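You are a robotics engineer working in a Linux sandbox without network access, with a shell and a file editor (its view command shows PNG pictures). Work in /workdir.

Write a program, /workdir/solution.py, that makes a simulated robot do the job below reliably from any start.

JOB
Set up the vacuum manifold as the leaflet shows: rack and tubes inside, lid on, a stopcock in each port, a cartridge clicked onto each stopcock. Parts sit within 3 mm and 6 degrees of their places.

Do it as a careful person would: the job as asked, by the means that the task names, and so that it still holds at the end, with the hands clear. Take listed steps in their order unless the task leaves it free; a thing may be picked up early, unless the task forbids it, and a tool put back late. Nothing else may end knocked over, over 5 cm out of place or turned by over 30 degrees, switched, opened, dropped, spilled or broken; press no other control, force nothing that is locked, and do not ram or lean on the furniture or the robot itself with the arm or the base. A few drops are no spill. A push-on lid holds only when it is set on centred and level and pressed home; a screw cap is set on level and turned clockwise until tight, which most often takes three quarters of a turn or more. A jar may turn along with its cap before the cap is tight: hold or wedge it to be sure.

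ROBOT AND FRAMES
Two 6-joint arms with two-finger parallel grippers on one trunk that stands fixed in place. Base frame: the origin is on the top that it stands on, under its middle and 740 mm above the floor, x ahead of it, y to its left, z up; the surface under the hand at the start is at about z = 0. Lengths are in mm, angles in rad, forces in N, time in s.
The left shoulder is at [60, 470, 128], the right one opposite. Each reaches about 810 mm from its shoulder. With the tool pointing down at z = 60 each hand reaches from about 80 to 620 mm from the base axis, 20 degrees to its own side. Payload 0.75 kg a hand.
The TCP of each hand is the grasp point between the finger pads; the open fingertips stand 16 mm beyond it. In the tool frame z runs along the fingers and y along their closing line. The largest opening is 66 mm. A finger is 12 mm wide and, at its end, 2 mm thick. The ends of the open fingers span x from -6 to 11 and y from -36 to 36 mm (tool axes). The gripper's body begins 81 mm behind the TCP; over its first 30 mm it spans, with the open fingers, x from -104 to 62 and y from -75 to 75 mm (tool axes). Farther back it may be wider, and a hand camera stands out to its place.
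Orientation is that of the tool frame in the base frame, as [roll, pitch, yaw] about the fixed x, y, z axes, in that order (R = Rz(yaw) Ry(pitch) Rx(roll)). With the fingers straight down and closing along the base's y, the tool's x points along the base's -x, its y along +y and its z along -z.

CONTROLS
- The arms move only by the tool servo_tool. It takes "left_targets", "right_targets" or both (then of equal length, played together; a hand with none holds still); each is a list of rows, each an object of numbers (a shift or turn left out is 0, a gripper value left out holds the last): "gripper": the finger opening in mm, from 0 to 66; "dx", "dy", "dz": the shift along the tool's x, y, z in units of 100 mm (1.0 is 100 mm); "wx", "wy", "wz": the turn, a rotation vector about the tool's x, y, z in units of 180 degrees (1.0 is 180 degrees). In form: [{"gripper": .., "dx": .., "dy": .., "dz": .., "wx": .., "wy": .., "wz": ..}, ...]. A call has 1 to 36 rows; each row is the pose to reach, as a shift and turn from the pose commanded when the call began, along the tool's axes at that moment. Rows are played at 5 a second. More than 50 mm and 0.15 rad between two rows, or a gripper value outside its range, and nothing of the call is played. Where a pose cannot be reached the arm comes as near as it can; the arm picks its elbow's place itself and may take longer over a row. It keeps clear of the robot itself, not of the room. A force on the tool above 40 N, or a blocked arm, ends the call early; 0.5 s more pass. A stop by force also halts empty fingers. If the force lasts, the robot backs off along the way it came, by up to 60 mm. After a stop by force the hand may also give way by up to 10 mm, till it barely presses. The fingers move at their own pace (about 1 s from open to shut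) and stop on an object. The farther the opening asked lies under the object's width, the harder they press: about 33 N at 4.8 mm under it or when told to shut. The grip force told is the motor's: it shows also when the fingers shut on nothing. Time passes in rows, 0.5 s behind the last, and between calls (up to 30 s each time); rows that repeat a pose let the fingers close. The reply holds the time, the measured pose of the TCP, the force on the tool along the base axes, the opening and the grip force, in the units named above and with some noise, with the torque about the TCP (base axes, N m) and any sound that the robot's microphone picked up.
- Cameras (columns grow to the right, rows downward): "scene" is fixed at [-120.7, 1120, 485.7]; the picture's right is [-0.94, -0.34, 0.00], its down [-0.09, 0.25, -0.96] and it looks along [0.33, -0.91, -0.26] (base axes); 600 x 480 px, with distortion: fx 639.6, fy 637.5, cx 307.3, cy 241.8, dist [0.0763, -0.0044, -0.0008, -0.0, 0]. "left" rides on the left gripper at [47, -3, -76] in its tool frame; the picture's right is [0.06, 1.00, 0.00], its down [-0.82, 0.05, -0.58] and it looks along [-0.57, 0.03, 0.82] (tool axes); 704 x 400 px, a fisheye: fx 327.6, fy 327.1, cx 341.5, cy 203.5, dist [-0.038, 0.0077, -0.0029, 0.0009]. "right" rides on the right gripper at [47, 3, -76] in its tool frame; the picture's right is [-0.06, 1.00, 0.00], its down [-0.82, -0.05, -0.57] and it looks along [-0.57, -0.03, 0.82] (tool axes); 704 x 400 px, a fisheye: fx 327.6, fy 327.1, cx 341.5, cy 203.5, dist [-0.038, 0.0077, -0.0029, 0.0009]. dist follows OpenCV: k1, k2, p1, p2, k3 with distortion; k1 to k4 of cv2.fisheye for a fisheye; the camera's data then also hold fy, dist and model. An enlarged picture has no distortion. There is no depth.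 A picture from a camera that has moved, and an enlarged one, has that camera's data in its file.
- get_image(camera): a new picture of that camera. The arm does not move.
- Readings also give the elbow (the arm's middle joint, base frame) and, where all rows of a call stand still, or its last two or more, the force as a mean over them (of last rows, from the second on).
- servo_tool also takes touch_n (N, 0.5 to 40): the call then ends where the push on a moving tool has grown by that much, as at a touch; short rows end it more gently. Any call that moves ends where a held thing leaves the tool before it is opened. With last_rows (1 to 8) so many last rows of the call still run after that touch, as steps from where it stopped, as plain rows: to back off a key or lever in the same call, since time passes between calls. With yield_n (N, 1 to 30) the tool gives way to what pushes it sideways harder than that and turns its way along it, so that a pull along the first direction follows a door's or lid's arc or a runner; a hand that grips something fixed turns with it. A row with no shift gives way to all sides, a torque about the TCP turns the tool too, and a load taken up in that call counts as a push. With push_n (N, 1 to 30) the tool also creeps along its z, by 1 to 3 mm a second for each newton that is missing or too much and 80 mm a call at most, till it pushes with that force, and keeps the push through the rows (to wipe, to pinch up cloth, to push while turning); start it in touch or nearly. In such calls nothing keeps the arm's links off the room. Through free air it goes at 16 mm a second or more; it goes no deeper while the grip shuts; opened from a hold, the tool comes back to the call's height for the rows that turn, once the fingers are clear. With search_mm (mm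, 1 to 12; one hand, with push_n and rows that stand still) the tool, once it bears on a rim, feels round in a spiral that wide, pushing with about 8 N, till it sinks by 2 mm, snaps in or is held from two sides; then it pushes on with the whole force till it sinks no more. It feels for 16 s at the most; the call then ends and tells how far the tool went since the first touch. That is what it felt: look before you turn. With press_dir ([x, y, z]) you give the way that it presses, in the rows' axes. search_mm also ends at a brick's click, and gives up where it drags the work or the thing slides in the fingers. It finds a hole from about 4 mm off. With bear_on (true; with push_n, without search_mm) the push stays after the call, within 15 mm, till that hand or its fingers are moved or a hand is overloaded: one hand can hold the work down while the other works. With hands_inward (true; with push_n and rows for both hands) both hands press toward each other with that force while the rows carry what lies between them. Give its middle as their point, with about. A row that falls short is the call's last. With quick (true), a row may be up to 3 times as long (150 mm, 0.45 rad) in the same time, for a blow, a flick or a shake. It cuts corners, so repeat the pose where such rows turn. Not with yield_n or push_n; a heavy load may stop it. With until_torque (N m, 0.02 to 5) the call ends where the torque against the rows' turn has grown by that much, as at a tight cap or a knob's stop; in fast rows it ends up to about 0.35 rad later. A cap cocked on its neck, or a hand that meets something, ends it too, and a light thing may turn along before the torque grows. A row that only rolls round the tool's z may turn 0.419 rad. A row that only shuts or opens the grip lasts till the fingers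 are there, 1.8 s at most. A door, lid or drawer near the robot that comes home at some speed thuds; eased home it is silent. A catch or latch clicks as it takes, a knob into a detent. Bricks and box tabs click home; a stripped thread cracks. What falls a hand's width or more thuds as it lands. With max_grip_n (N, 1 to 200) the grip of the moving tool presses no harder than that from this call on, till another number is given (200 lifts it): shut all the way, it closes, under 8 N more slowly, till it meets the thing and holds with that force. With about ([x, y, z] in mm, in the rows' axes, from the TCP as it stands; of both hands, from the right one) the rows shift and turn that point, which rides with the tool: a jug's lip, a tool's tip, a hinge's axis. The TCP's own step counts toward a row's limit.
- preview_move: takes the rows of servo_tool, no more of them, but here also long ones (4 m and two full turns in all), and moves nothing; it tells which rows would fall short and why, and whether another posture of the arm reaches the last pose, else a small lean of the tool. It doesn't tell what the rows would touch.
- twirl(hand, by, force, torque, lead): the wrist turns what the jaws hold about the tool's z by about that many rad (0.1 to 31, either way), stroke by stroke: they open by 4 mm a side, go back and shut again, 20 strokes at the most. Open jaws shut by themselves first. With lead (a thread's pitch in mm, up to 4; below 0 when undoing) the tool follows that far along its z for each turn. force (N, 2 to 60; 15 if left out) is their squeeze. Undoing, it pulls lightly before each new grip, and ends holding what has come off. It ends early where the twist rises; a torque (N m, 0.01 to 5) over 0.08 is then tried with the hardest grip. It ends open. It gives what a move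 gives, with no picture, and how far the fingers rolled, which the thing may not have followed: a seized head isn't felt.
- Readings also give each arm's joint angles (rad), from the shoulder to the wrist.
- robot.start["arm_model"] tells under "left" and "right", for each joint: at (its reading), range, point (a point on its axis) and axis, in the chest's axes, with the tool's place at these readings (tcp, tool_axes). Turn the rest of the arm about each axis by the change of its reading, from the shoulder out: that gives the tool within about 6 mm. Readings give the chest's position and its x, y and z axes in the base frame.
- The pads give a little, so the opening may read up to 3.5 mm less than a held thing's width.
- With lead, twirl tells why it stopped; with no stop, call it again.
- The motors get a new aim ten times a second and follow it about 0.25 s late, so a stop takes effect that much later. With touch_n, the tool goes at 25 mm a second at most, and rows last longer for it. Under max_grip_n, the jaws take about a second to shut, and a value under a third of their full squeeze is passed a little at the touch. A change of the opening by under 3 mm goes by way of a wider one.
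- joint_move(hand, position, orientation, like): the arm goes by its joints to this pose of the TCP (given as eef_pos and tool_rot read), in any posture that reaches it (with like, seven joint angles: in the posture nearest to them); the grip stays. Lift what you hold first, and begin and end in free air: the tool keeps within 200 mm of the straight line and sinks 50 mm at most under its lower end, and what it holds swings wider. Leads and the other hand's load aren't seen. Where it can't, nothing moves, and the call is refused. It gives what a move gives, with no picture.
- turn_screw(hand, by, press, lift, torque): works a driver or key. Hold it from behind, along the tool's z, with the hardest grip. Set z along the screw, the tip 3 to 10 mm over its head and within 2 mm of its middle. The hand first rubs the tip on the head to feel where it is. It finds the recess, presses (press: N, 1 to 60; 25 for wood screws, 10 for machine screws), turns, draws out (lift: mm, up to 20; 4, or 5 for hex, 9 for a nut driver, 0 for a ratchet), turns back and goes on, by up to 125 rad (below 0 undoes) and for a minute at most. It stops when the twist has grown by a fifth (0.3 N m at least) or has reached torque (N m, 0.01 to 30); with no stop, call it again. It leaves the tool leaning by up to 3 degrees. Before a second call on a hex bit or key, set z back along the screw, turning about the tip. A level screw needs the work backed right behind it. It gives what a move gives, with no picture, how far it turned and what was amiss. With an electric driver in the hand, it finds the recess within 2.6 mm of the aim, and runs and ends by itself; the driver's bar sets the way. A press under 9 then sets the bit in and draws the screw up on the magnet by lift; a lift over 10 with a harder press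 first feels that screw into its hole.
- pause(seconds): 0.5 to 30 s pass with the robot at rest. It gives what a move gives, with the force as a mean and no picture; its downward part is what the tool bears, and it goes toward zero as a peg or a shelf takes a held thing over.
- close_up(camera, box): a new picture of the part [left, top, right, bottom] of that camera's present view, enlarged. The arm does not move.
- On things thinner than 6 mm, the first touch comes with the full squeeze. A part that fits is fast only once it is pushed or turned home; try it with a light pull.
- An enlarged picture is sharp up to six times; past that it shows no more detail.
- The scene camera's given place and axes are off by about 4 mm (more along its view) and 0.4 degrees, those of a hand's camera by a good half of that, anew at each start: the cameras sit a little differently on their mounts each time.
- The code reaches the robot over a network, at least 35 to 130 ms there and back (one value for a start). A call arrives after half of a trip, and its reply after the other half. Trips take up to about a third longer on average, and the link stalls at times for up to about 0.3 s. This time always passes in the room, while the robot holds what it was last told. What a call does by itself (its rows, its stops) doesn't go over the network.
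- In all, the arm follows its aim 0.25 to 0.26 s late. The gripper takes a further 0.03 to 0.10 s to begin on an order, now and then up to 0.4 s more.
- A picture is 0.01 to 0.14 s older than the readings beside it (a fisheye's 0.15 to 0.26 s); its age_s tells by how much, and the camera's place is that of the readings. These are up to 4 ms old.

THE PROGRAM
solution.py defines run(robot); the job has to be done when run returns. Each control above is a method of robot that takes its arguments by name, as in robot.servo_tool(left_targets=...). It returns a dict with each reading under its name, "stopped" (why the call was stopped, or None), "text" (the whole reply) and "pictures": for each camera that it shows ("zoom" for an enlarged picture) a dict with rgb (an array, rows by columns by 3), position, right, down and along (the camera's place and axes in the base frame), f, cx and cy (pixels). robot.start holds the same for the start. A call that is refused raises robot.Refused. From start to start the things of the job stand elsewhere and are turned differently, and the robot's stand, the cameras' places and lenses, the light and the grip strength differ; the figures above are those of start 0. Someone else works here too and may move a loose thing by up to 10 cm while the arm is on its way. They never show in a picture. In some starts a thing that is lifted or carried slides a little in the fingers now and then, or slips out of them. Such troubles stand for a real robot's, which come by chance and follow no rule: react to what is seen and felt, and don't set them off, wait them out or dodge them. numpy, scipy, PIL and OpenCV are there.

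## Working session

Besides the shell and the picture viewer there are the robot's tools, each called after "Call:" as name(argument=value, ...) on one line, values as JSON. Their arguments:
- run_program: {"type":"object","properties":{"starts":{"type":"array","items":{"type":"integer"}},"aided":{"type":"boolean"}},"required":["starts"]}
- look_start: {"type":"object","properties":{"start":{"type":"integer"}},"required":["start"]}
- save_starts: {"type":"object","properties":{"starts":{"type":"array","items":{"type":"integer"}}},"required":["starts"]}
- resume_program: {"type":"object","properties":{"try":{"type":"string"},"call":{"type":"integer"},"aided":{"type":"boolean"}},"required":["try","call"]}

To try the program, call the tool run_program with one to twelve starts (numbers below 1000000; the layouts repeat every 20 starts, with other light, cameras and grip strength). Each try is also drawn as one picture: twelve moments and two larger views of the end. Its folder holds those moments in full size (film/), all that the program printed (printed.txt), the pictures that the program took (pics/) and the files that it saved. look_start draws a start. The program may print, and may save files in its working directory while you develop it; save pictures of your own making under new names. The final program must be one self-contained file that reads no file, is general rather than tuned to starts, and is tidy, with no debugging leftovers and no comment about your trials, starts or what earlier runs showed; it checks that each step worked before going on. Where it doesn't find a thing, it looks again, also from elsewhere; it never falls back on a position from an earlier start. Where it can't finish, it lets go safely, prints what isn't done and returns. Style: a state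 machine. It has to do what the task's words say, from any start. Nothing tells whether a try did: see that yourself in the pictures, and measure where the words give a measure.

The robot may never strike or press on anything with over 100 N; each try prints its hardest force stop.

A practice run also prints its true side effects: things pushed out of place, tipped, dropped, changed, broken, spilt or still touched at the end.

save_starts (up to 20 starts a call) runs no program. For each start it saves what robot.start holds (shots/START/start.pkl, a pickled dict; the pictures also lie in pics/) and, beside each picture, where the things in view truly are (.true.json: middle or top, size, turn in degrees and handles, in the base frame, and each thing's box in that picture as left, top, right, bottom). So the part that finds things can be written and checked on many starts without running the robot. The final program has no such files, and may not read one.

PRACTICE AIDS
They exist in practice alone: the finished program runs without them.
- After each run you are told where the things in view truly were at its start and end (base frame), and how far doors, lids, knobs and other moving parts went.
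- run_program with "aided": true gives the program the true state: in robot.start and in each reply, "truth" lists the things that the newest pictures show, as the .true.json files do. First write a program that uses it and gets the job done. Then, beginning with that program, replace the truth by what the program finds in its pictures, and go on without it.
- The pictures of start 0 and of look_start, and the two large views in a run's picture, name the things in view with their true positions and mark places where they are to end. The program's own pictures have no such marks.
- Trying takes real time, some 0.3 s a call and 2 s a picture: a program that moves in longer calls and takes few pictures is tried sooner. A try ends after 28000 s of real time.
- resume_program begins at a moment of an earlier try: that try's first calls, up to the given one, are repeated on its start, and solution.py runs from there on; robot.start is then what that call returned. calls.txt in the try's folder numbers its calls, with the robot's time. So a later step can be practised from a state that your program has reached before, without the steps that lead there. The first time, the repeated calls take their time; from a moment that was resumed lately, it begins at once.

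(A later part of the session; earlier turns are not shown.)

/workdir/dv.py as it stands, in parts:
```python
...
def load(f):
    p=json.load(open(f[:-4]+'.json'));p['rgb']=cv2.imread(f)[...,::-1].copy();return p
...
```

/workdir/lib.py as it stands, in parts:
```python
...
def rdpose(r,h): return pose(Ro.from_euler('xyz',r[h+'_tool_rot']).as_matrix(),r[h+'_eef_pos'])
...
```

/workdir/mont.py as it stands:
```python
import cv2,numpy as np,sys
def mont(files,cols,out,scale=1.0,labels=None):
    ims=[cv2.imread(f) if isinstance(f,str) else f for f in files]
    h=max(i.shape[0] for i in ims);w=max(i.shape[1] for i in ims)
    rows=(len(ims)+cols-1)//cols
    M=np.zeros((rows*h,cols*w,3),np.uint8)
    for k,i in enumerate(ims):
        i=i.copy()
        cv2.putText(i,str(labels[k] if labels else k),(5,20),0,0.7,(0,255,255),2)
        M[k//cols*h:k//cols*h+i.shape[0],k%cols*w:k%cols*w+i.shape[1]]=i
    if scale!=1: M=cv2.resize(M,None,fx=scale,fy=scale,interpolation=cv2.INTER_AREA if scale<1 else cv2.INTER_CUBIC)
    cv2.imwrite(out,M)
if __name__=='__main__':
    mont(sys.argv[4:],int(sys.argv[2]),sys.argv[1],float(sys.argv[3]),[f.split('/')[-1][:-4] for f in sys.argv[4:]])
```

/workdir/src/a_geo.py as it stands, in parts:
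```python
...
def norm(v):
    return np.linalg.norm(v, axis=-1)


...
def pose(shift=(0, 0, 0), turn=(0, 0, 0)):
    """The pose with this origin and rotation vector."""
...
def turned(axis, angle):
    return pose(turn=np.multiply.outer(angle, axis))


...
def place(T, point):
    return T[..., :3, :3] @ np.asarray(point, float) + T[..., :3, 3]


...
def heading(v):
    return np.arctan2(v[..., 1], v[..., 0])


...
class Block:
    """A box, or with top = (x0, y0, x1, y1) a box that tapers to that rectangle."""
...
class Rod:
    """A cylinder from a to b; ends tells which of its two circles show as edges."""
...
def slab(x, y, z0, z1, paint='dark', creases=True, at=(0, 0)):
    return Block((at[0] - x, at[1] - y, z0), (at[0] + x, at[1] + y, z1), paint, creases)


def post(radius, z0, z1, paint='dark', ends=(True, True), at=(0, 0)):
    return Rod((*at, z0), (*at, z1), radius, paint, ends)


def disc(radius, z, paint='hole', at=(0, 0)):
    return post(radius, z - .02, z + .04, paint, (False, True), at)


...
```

View /workdir/v/a.png

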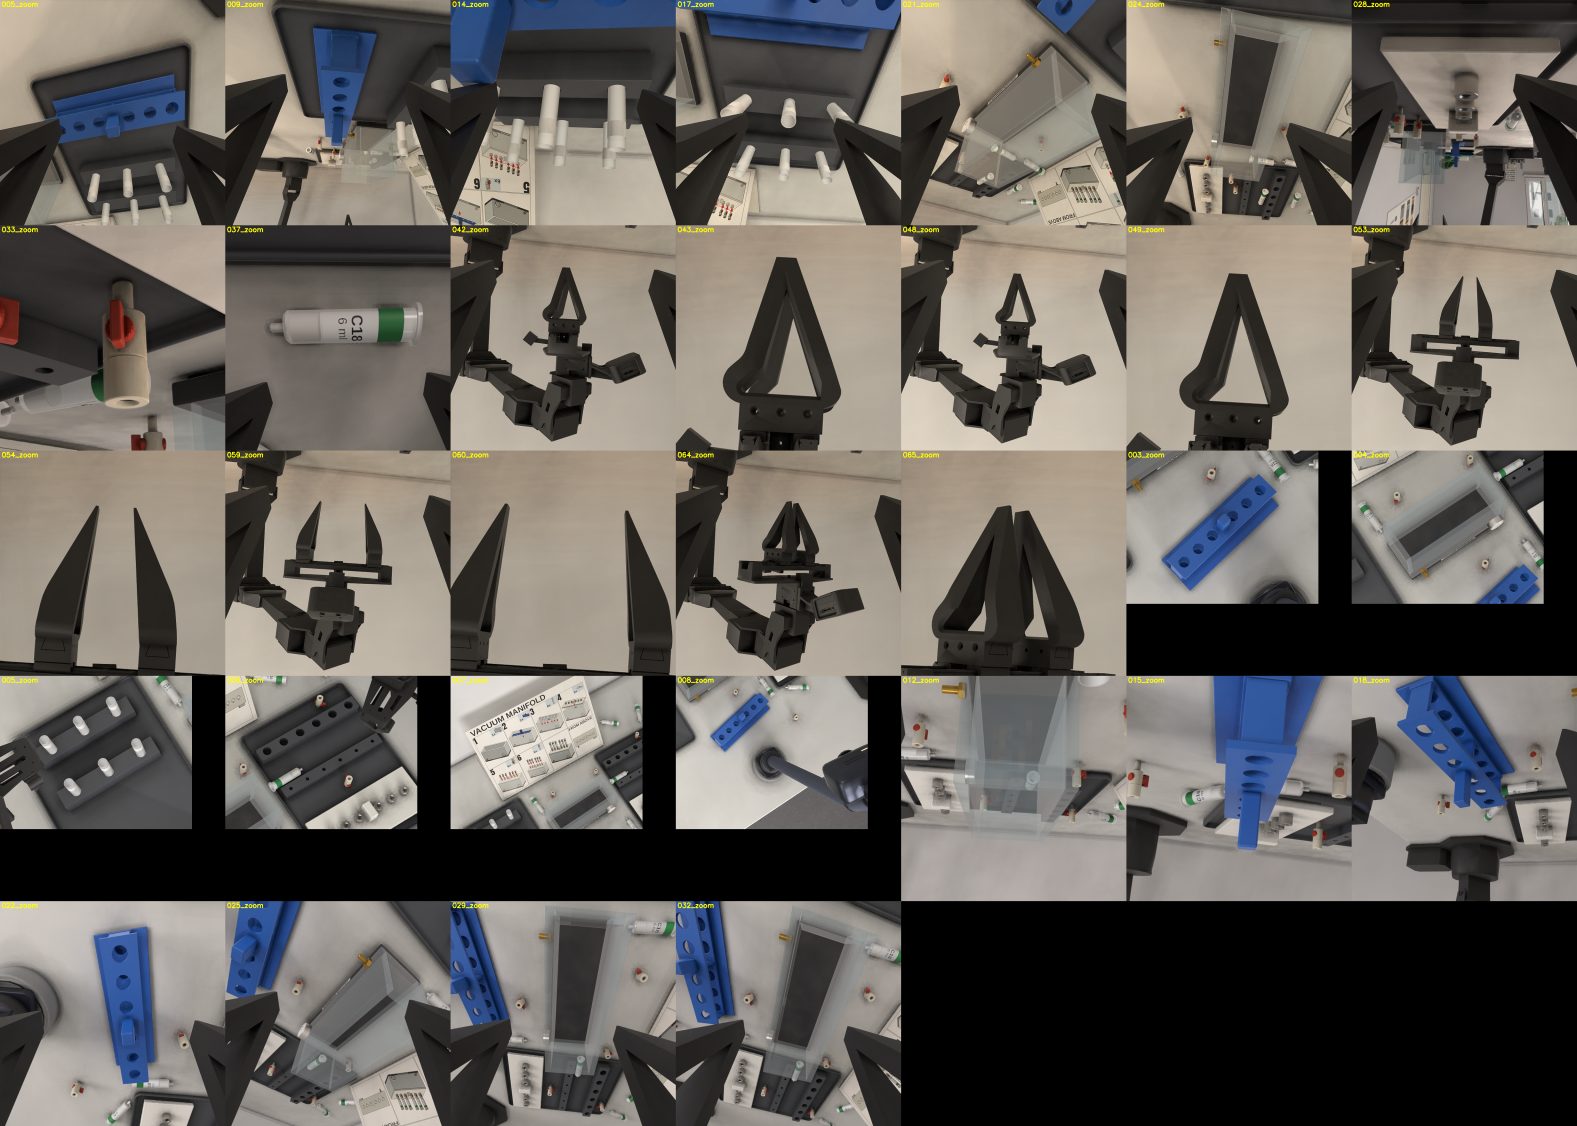

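View /workdir/v/b.png

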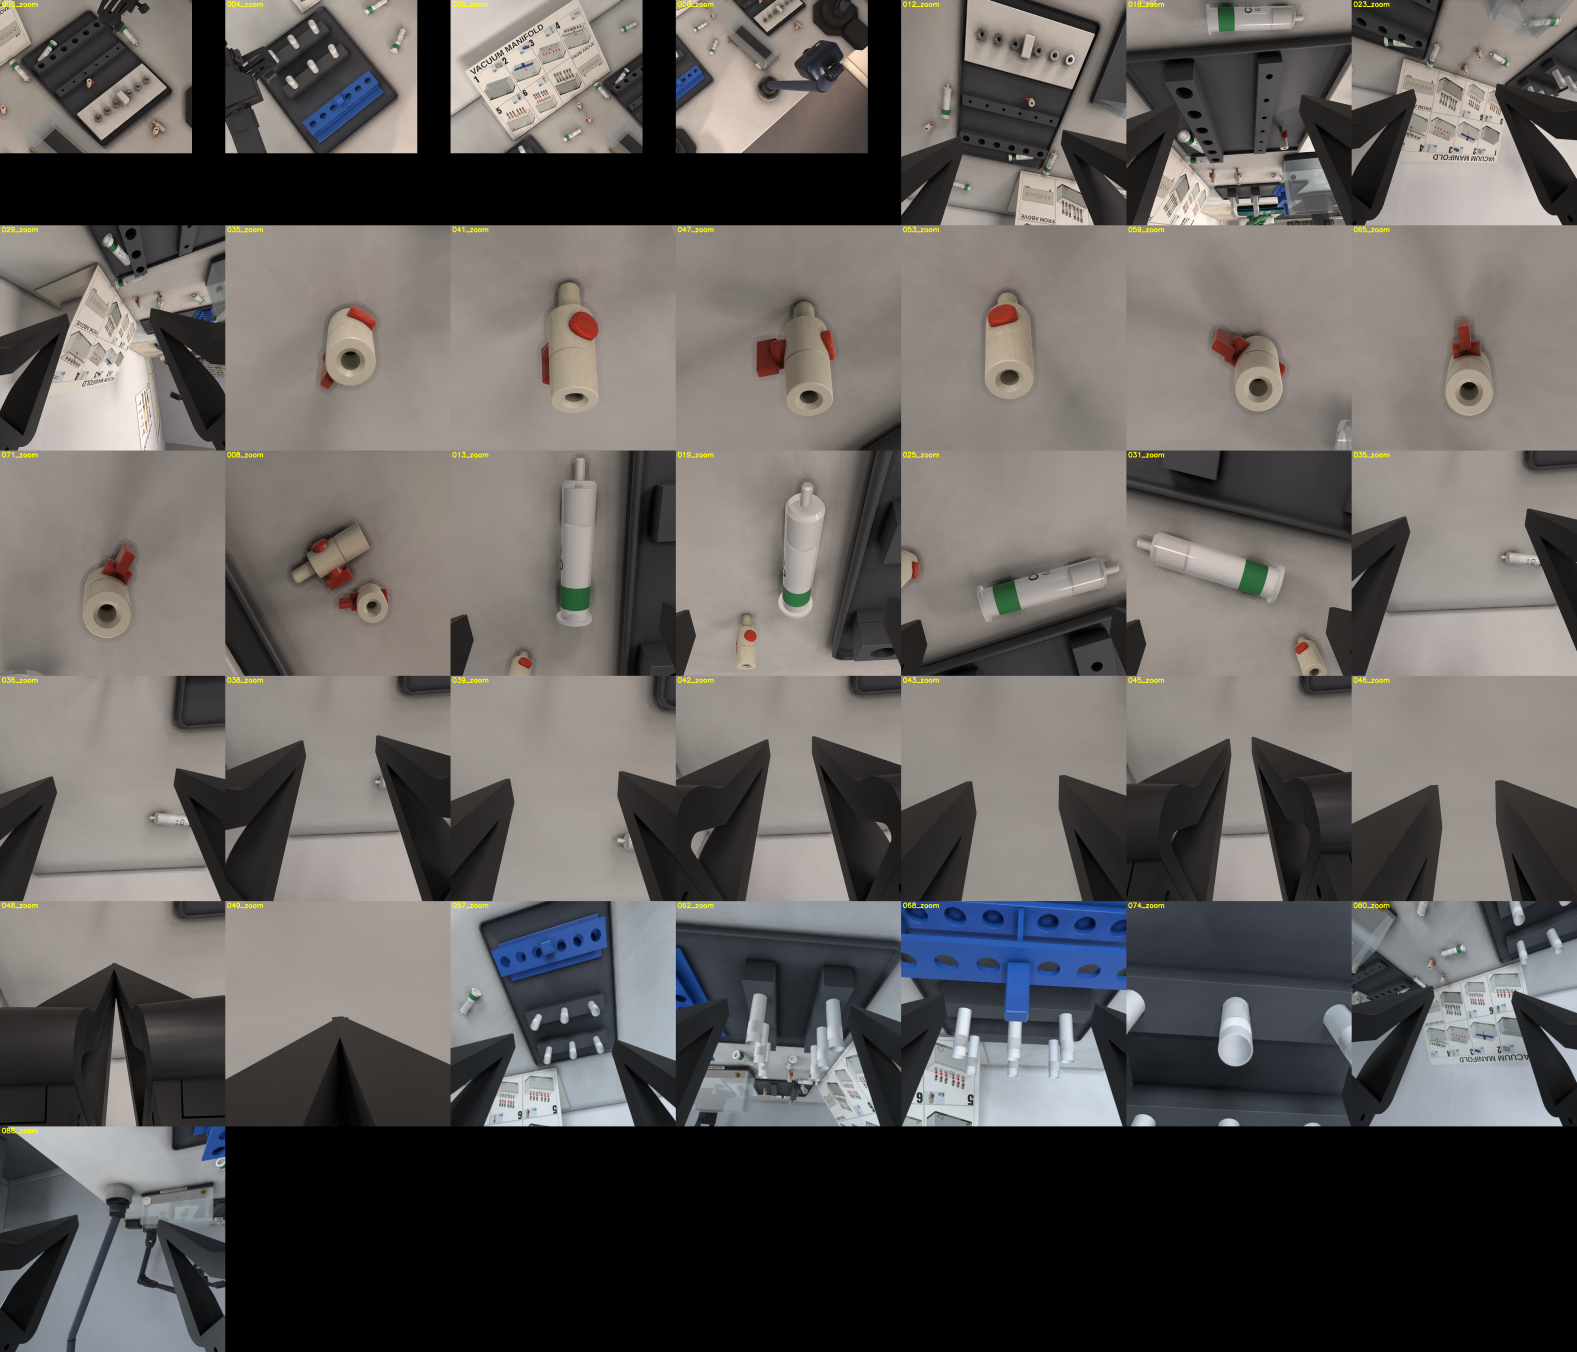

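```bash
cd /workdir; R=runs/006_start13/pics; S=runs/007_start1/pics; python3 mont.py v/a.png 3 0.8 $R/021_zoom.png $R/024_zoom.png $S/012_zoom.png $S/025_zoom.png $S/029_zoom.png runs/010_start2/pics/086_zoom.png;  python3 mont.py v/b.png 3 0.8 $R/014_zoom.png $R/028_zoom.png runs/009_start2/pics/012_zoom.png runs/010_start2/pics/074_zoom.png runs/010_start2/pics/068_zoom.png $S/018_zoom.png
```

```text
(no output)
```

View /workdir/v/a.png

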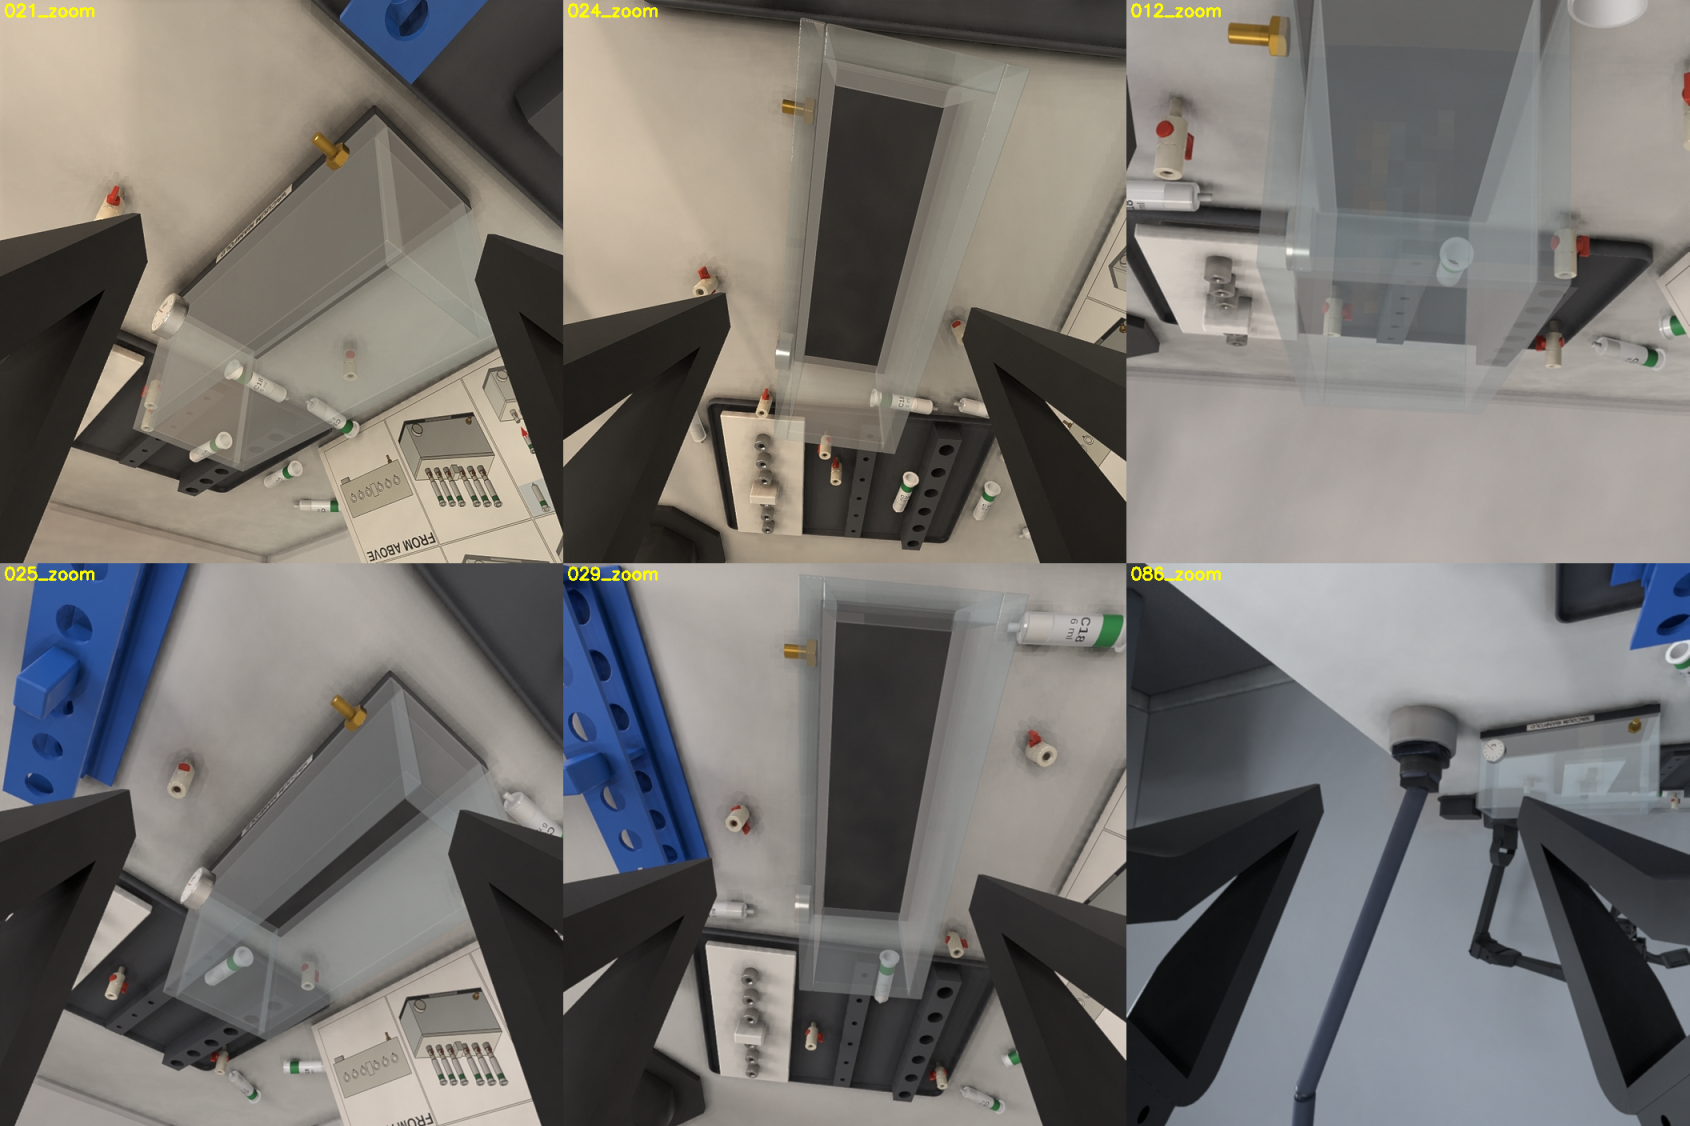

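View /workdir/v/b.png

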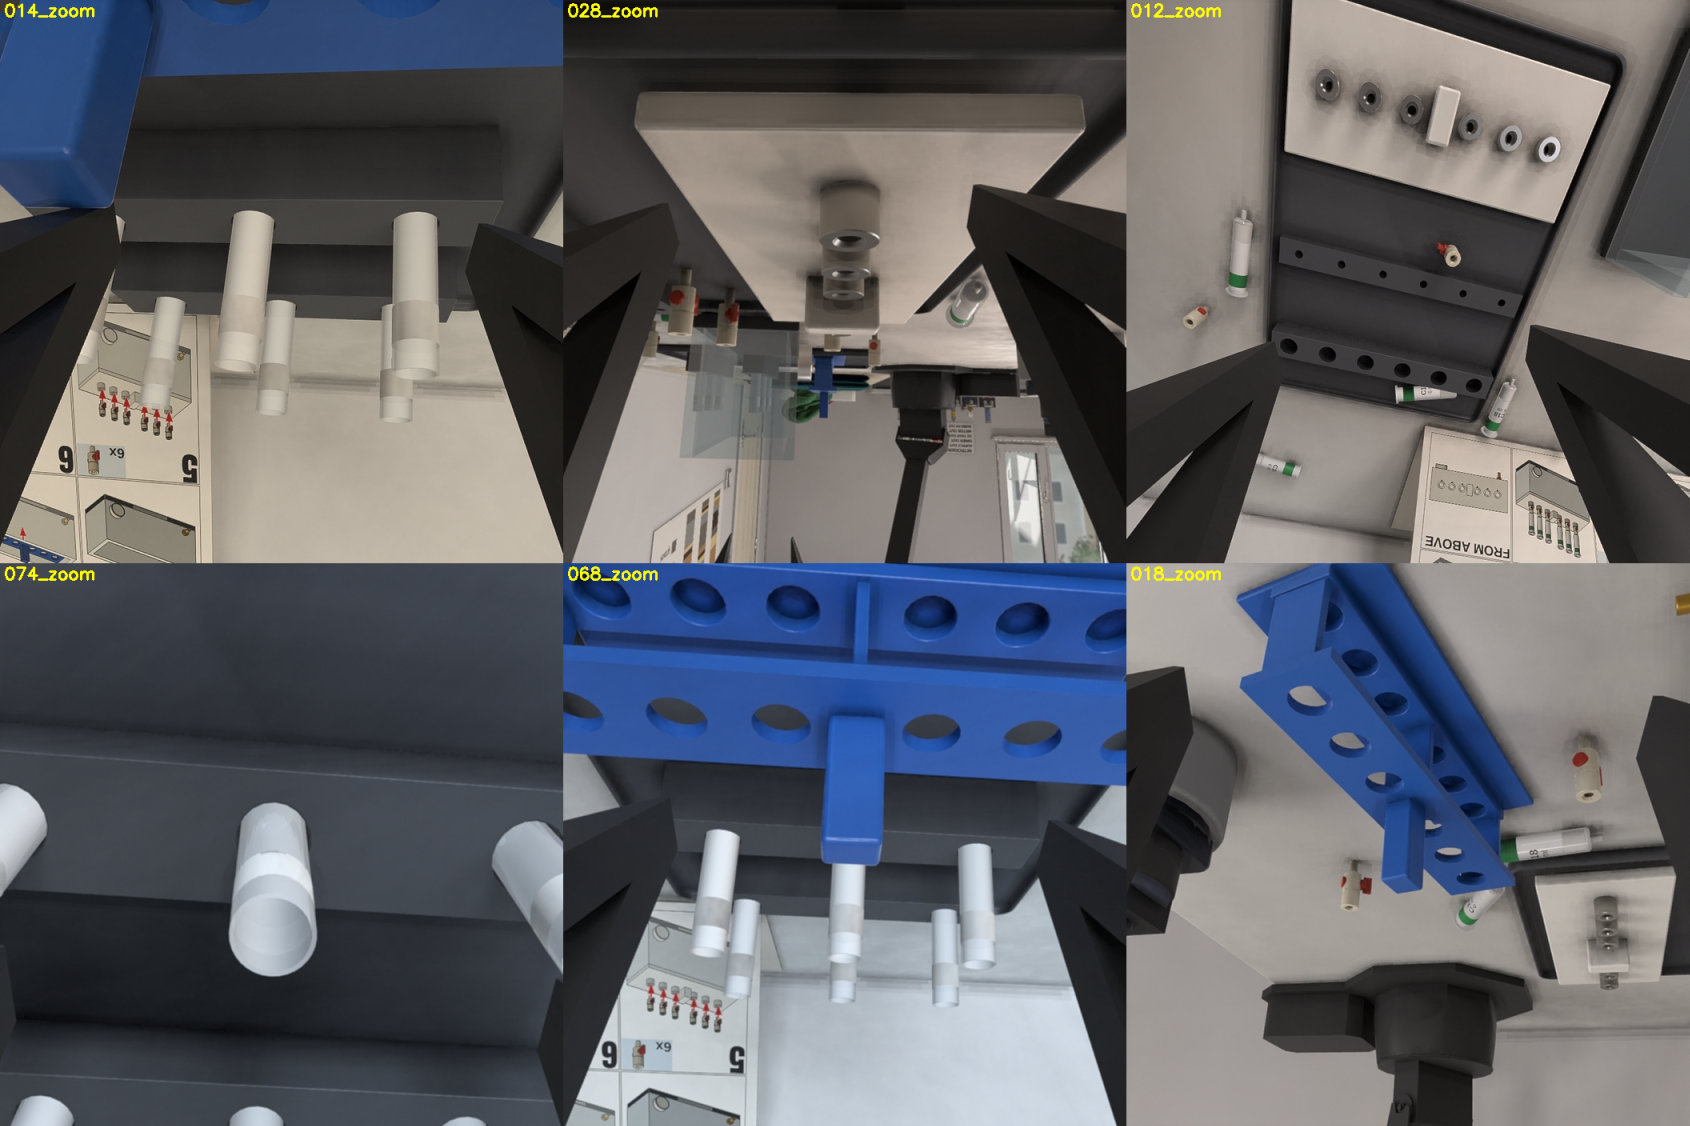

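```bash
cd /workdir; cat > src/b_mod.py <<'EOF'


# ---------------------------------------------------------------- the things (origins at bottom centre)

SLOTS = (-82, -52, -22, 22, 52, 82)


def tray(*bars):
    rims = [slab(3, 122.5, 0, 10, 'dark', False, (x, 0)) for x in (-162, 162)]
    rims += [slab(159, 3, 0, 10, 'dark', False, (0, y)) for y in (-119.5, 119.5)]
    return [slab(165, 122.5, 0, 4, 'dark', False), *rims, *bars]


SHAPES = {
    'tank': [slab(112, 46, 0, 10, 'dark', False),
             *(slab(112, 5, 10, 121, 'glass', at=(0, y)) for y in (-41, 41)),
             *(slab(5, 36, 10, 121, 'glass', at=(x, 0)) for x in (-107, 107)),
             Rod((-84, -46, 24), (-84, -52, 24), 7, 'brass'), Rod((-84, -52, 24), (-84, -66, 24), 3.5, 'brass'),
             Rod((84, -46, 95), (84, -58, 95), 15, 'white')],
    'rack': [slab(99, 33, 0, 3, 'blue', False), slab(98.5, 18, 12, 15.6, 'blue'), slab(98.5, 18, 51, 54.5, 'blue'),
             *(slab(1.5, 12, 3, 51, 'blue', at=(x, 0)) for x in (-97, 0, 97)), slab(8.5, 6, 54.5, 96, 'blue'),
             *(disc(8.7, 54.5, 'blue', (x, 0)) for x in SLOTS)],
    'tube': [post(8, 0, 90, 'white'), disc(7, 90, 'white')],
    'lid': [slab(101, 35, 0, 8, 'white', False), slab(112, 46, 8, 17, 'white'), slab(8, 15, 17, 40, 'white'),
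            *(post(8, 17, 29.5, 'grey', (False, True), (x, 0)) for x in SLOTS),
            *(disc(3.2, 29.5, 'hole', (x, 0)) for x in SLOTS)],
    'stopcock': [post(2.9, 0, 10.5, 'cream', (True, False)), post(6, 10.5, 35.8, 'cream'), disc(3.5, 35.8, 'grey'),
                 Rod((0, 7.2, 17.4), (0, -7.7, 17.4), 3.9, 'red'), Block((-1.4, -13.2, 11.7), (1.4, -7.7, 23.2), 'red', False)],
    'cartridge': [post(2.1, 0, 8, 'white', (True, False)), post(7.75, 8, 54, 'white', (True, False)),
                  post(7.8, 54, 66, 'green'), post(7.75, 66, 72, 'white', (False, False)), post(10, 72, 74, 'white')],
    'tube tray': tray(*(slab(15.5, 90, 4, 35, at=(x, 0)) for x in (16.5, 101.5))),
    'parts tray': tray(slab(11, 112, 4, 19, at=(16.5, 0)), slab(13, 112, 4, 34, at=(101.5, 0)),
                       *(disc(r, z, 'hole', (x, y)) for r, z, x in ((3.2, 19, 16.5), (8.2, 34, 101.5))
                         for y in range(-95, 96, 38))),
}


def fingers(gap, length=20):
    """The ends of the two fingers in the tool frame."""
    grow = length / 20
    return [Block((-1.5 - 7.5 * grow, min(side * gap / 2 + side * np.array([1.8 * grow, 1.5 + 10 * grow])), 16 - length),
                  (8.4 + 3.3 * grow, max(side * gap / 2 + side * np.array([1.8 * grow, 1.5 + 10 * grow])), 16), 'dark', False,
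                  (-1.5, side * (gap / 2 + .7) - .8, 8.4, side * (gap / 2 + .7) + .8)) for side in (-1, 1)]


# ---------------------------------------------------------------- an arm's kinematics (single or stacked)

SHOULDERS = {'left': (60, 470, 128), 'right': (60, -470, 128)}
LINKS = ((0, 0, 0), (0, 0, 0), (60, 0, 300), (0, 0, 300), (0, 0, 0), (0, 0, 0))
AXES = np.array([Z, Y, Y, Z, Y, Z])
HAND = 199.7
LOWEST = np.array([-2.9, -1.7, .25, -2.9, .25, -2.9])
HIGHEST = np.array([2.9, 1.15, 2.7, 2.9, 2.15, 2.9])


def frames(side, q):
    """The frame behind each joint, and last the tool's."""
    T, out = pose(SHOULDERS[side]), []
    for i, (link, axis) in enumerate(zip(LINKS, AXES)):
        T = T @ pose(link, np.multiply.outer(q[..., i], axis))
        out.append(T)
    return np.array(out + [T @ pose(HAND * Z)])


def jacobian(side, q):
    F = frames(side, q)
    axes = np.einsum('nij,nj->ni', F[:6, :3, :3], AXES)
    return np.c_[np.cross(axes, F[6, :3, 3] - F[:6, :3, 3]), axes].T


def joints(side, T):
    """The elbow-up joint angles for a tool pose; not a number beyond the arm's length."""
    wrist = place(T, -HAND * Z) - SHOULDERS[side]
    upper, fore, bend = norm(LINKS[2]), norm(LINKS[3]), np.arctan2(LINKS[2][0], LINKS[2][2])
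    cos = (norm(wrist) ** 2 - upper ** 2 - fore ** 2) / (2 * upper * fore)
    elbow = np.arccos(np.where(np.abs(cos) < 1, cos, np.nan))
    lean = np.arctan2(norm(wrist[..., :2]), wrist[..., 2]) - np.arctan2(fore * np.sin(elbow), upper + fore * cos)
    M = turned(Y, -lean - elbow) @ turned(Z, -heading(wrist)) @ T
    return np.stack([heading(wrist), lean - bend, elbow + bend, heading(M[..., 2]),
                     np.arccos(np.clip(M[..., 2, 2], -1, 1)), np.arctan2(M[..., 2, 1], -M[..., 2, 0])], -1)


def within(q):
    return ((q > LOWEST) & (q < HIGHEST)).all(-1)
EOF
cat > dv2.py <<'EOF'
import json,pickle,glob,sys,time,os
for f in sorted(glob.glob('/workdir/src/[a-y]_*.py')): exec(compile(open(f).read(),f,'exec'))
EOF
sed -i "s#^exec(open('/workdir/src/a_geo.py').*#for _f in sorted(glob.glob('/workdir/src/[a-y]_*.py')): exec(compile(open(_f).read(),_f,'exec'))#" dv.py; rm dv2.py
cat > t1.py <<'EOF'
from dv import *
from scipy.spatial.transform import Rotation as Ro
L=pickle.load(open('runs/008_start1/log.pkl','rb'))
print(len(L),L[0].keys())
for l in L[:3]:
    h=l['hand'] if 'hand' in l else 'right'
    T=lib.rdpose(l,h);print(h,joints(h,T),l[h+'_joint angles'],np.abs(frames(h,joints(h,T))[6]-T).max())
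print(L[5]['text'])
# stiffness
for run in ('008_start1','008_start2','008_start21','004_start2'):
    L=pickle.load(open(f'runs/{run}/log.pkl','rb'));E=[];Tq=[]
    for l in L:
        if 'hand' not in l or l['stopped']: continue
        h=l['hand'];q=joints(h,lib.rdpose(l,h));qc=joints(h,l['cmd'][h]);J=jacobian(h,q);J[:3]/=1000
        E.append(qc-q);Tq.append(J.T@np.r_[l[h+'_contact_force'],l[h+'_ft_torque']])
    E=np.array(E);Tq=np.array(Tq);print(run,len(E))
    for j in range(6):
        k=np.isfinite(E[:,j]);a=np.polyfit(E[k,j],Tq[k,j],1);print('  ',j,a,np.corrcoef(E[k,j],Tq[k,j])[0,1].round(2),(E[k,j].std()*1e3).round(1),Tq[k,j].std().round(2))
EOF
python3 t1.py; cat runs/010_start2/pics/035_zoom.json
```

```text
107 dict_keys(['stopped', 'text', 'time_s', 'left_eef_pos', 'left_tool_rot', 'left_contact_force', 'left_ft_torque', 'left_finger_gap', 'left_grip_force', 'left_joint angles', 'left_elbow', 'right_eef_pos', 'right_tool_rot', 'right_contact_force', 'right_ft_torque', 'right_finger_gap', 'right_grip_force', 'right_joint angles', 'right_elbow', 'chest position', 'chest axes', 'n', 'cmd'])
right [ 0.65 -0.11  1.37 -0.    1.89  0.65] [0.644, -0.105, 0.0, 1.372, 0.0, 1.89, 0.644] 2.863771442207508e-10
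right [ 0.26 -0.25  1.78 -0.    1.63  0.26] [0.258, -0.246, 0.0, 1.778, -0.002, 1.628, 0.26] 3.6345682019600645e-10
{"position": [468.0, -464.7, 216.7], "right": [0.0637, 0.998, -0.0012], "down": [0.8282, -0.0523, 0.558], "along": [0.5568, -0.0365, -0.8299], "f": 572.4, "cx": 356.1, "cy": 307.9, "age_s": 0.184}Traceback (most recent call last):
  File "/workdir/t1.py", line 7, in <module>
    T=lib.rdpose(l,h);print(h,joints(h,T),l[h+'_joint angles'],np.abs(frames(h,joints(h,T))[6]-T).max())
  File "/workdir/lib.py", line 20, in rdpose
    def rdpose(r,h): return pose(Ro.from_euler('xyz',r[h+'_tool_rot']).as_matrix(),r[h+'_eef_pos'])
                                                     ~^^^^^^^^^^^^^^^
KeyError: 'both_tool_rot'
```

```bash
cd /workdir; cat > t1.py <<'EOF'
from dv import *
L=pickle.load(open('runs/008_start1/log.pkl','rb'))
print(L[5]['text'])
for run in ('008_start1','008_start2','008_start21','004_start2'):
    L=pickle.load(open(f'runs/{run}/log.pkl','rb'));E=[];Tq=[]
    for l in L:
        if 'hand' not in l or l['stopped']: continue
        for h in (['left','right'] if l['hand']=='both' else [l['hand']]):
            q=joints(h,lib.rdpose(l,h));qc=joints(h,l['cmd'][h]);J=jacobian(h,q);J[:3]/=1000
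            E.append(qc-q);Tq.append(J.T@np.r_[l.get(h+'_mean force',l[h+'_contact_force']),l[h+'_ft_torque']])
    E=np.array(E);Tq=np.array(Tq);print(run,len(E))
    for j in range(6):
        k=np.isfinite(E[:,j]);a=np.polyfit(E[k,j],Tq[k,j],1);print('  ',j,a,np.corrcoef(E[k,j],Tq[k,j])[0,1].round(2),(E[k,j].std()*1e3).round(1),Tq[k,j].std().round(2))
EOF
python3 t1.py
```

```text
time_s: 7.5
left_eef_pos: [330.6, 398.4, 227.2]
left_tool_rot: [3.098, -0.047, 3.138]
left_contact_force: [-1.0, 0.3, -0.7]
left_ft_torque: [0.02, -0.08, 0.04]
left_finger_gap: 65.9
left_grip_force: 0.1
left_joint angles: [0.279, -0.223, 0.0, 1.819, -0.03, 1.604, 0.274]
left_elbow: [54.7, 472.0, 434.0]
right_eef_pos: [327.1, -387.3, 225.0]
right_tool_rot: [3.131, -0.068, -3.138]
right_contact_force: [0.5, 0.9, -1.4]
right_ft_torque: [0.02, -0.02, 0.01]
right_finger_gap: 66.1
right_grip_force: 0.1
right_joint angles: [0.279, -0.222, 0.0, 1.824, 0.03, 1.602, 0.276]
right_elbow: [53.8, -473.1, 433.4]
left joints allow a turn about the tool's z of: [3.316, -2.793]
right joints allow a turn about the tool's z of: [2.793, -3.316]
chest position: [0.1, -0.0, 128.1]
chest axes: [[1.0, 0.0, 0.0], [0.0, 1.0, 0.0], [0.0, 0.0, 1.0]]
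008_start1 210
   0 [-12.9   0. ] -0.24 4.2 0.22
   1 [-17.66  -0.09] -0.43 10.1 0.41
   2 [-71.23  -0.72] -0.83 8.8 0.76
   3 [-2.27 -0.01] -0.09 4.6 0.12
   4 [30.64  0.02] 0.29 3.8 0.4
   5 [-3.67 -0.  ] -0.54 5.5 0.04
008_start2 210
   0 [-13.38  -0.  ] -0.29 5.0 0.23
   1 [-18.83  -0.14] -0.49 10.5 0.4
   2 [-76.89  -0.73] -0.85 7.8 0.71
   3 [-2.11 -0.  ] -0.08 4.9 0.12
   4 [36.28  0.03] 0.39 4.0 0.38
   5 [-3.62  0.  ] -0.57 6.3 0.04
008_start21 210
   0 [-13.24   0.01] -0.31 5.4 0.23
   1 [-19.46  -0.13] -0.47 10.3 0.43
   2 [-63.36  -0.61] -0.83 10.1 0.77
   3 [-1.56  0.01] -0.07 5.7 0.12
   4 [33.63  0.05] 0.43 5.1 0.4
   5 [-2.37  0.  ] -0.48 7.0 0.04
004_start2 66
   0 [-7.53  0.01] -0.14 4.1 0.22
   1 [4.08 0.11] 0.11 7.1 0.27
   2 [-66.69  -0.13] -0.75 8.2 0.73
   3 [-1.82  0.  ] -0.02 1.3 0.11
   4 [-29.97  -0.18] -0.24 3.6 0.44
   5 [-5.62 -0.01] -0.8 4.8 0.03
```

```bash
cd /workdir; cat runs/010_start2/calls.txt | head -12; cat meas.py | head -40; python3 mont.py v/a.png 2 1.3 runs/007_start1/pics/007_zoom.png runs/009_start2/pics/029_zoom.png; cat shots/1/pics/000_scene.true.json | head -c 900; python3 -c "
import pickle;d=pickle.load(open('shots/1/start.pkl','rb'));print(d.keys());print({k:v for k,v in d['pictures']['left'].items() if k!='rgb'})"
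```

```text
1 1.1 s joint_move
2 2.3 s joint_move
3 3.2 s servo_tool
4 4.7 s joint_move
5 6.2 s servo_tool
6 6.3 s get_image
7 6.4 s close_up
8 7.5 s servo_tool
9 9.5 s joint_move
10 11.1 s servo_tool
11 11.2 s get_image
12 11.3 s close_up
from lib import *
import sys
def grid(f,out,box=None,k=1):
    im=cv2.imread(f)
    x0=y0=0
    if box: x0,y0=box[:2];im=im[box[1]:box[3],box[0]:box[2]]
    im=cv2.resize(im,None,fx=k,fy=k,interpolation=cv2.INTER_CUBIC)
    st=50 if k<2 else 20
    for x in range((x0//st+1)*st,x0+int(im.shape[1]/k),st):
        X=int((x-x0+.5)*k);cv2.line(im,(X,0),(X,8),(0,255,255));cv2.putText(im,str(x),(X-10,20),0,.35,(0,255,255))
    for y in range((y0//st+1)*st,y0+int(im.shape[0]/k),st):
        Y=int((y-y0+.5)*k);cv2.line(im,(0,Y),(8,Y),(0,255,255));cv2.putText(im,str(y),(10,Y+3),0,.35,(0,255,255))
    cv2.imwrite(out,im)
def ortho(cam,T,z,xr,yr,k=4):
    X,Y=np.meshgrid(np.arange(xr[0]*k,xr[1]*k)/k,np.arange(yr[1]*k,yr[0]*k,-1)/k)
    u=cam.proj(xf(T,np.stack([X,Y,0*X+z],-1))).astype(np.float32)
    im=cv2.remap(cam.rgb[...,::-1].copy(),u[...,0],u[...,1],cv2.INTER_CUBIC)
    for x in range(-(-xr[0]//10)*10,xr[1],10):
        a=(x-xr[0])*k;cv2.line(im,(a,0),(a,8),(0,255,255))
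        if x%20==0: cv2.putText(im,str(x),(a-10,20),0,.35,(0,255,255))
    for y in range(-(-yr[0]//10)*10,yr[1],10):
        a=(yr[1]-y)*k;cv2.line(im,(0,a),(8,a),(0,255,255));cv2.putText(im,str(y),(10,a+3),0,.35,(0,255,255))
    return im
{"time_s": 0.0, "things": [{"name": "vacuum tank", "centre": [334.0, -5.0, 61.0], "size": [224.0, 112.0, 121.0], "yaw": -87.0, "tilt": 0, "foot_top_z": [0.0, 121.0], "box": [249, 208, 355, 307]}, {"name": "collection rack", "centre": [155.0, 2.0, 48.0], "size": [198.0, 66.0, 96.0], "yaw": -78.0, "tilt": 0, "foot_top_z": [0.0, 96.0], "box": [302, 293, 383, 374]}, {"name": "collection tube", "centre": [363.0, 332.0, 49.0], "size": [16.0, 16.0, 90.0], "yaw": -89.0, "tilt": 0, "foot_top_z": [4.0, 94.0], "box": [161, 319, 174, 333]}, {"name": "collection tube", "centre": [364.0, 270.0, 49.0], "size": [16.0, 16.0, 90.0], "yaw": -89.0, "tilt": 0, "foot_top_z": [4.0, 94.0], "box": [187, 305, 198, 318]}, {"name": "collection tube", "centre": [365.0, 208.0, 49.0], "size": [16.0, 16.0, 90.0], "yaw": -89.0, "tilt": 0, "foot_top_z": [4.0, 94.0], "box": [211, 290, 222, 304]}, {"name": "collection tubedict_keys(['stopped', 'text', 'time_s', 'left_eef_pos', 'left_tool_rot', 'left_contact_force', 'left_ft_torque', 'left_finger_gap', 'left_grip_force', 'left_joint angles', 'left_elbow', 'right_eef_pos', 'right_tool_rot', 'right_contact_force', 'right_ft_torque', 'right_finger_gap', 'right_grip_force', 'right_joint angles', 'right_elbow', 'chest position', 'chest axes', 'pictures', 'arm_model'])
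{'position': array([240.6,  23.6, 329.1]), 'right': array([-0.0532,  0.9983,  0.0212]), 'down': array([0.8221, 0.0317, 0.5683]), 'along': array([ 0.5667,  0.0477, -0.8226]), 'f': 327.6, 'cx': 341.5, 'cy': 203.5, 'fy': 327.1, 'dist': array([-0.038 ,  0.0077, -0.0029,  0.0009]), 'model': 'fisheye', 'age_s': 0.224}
```

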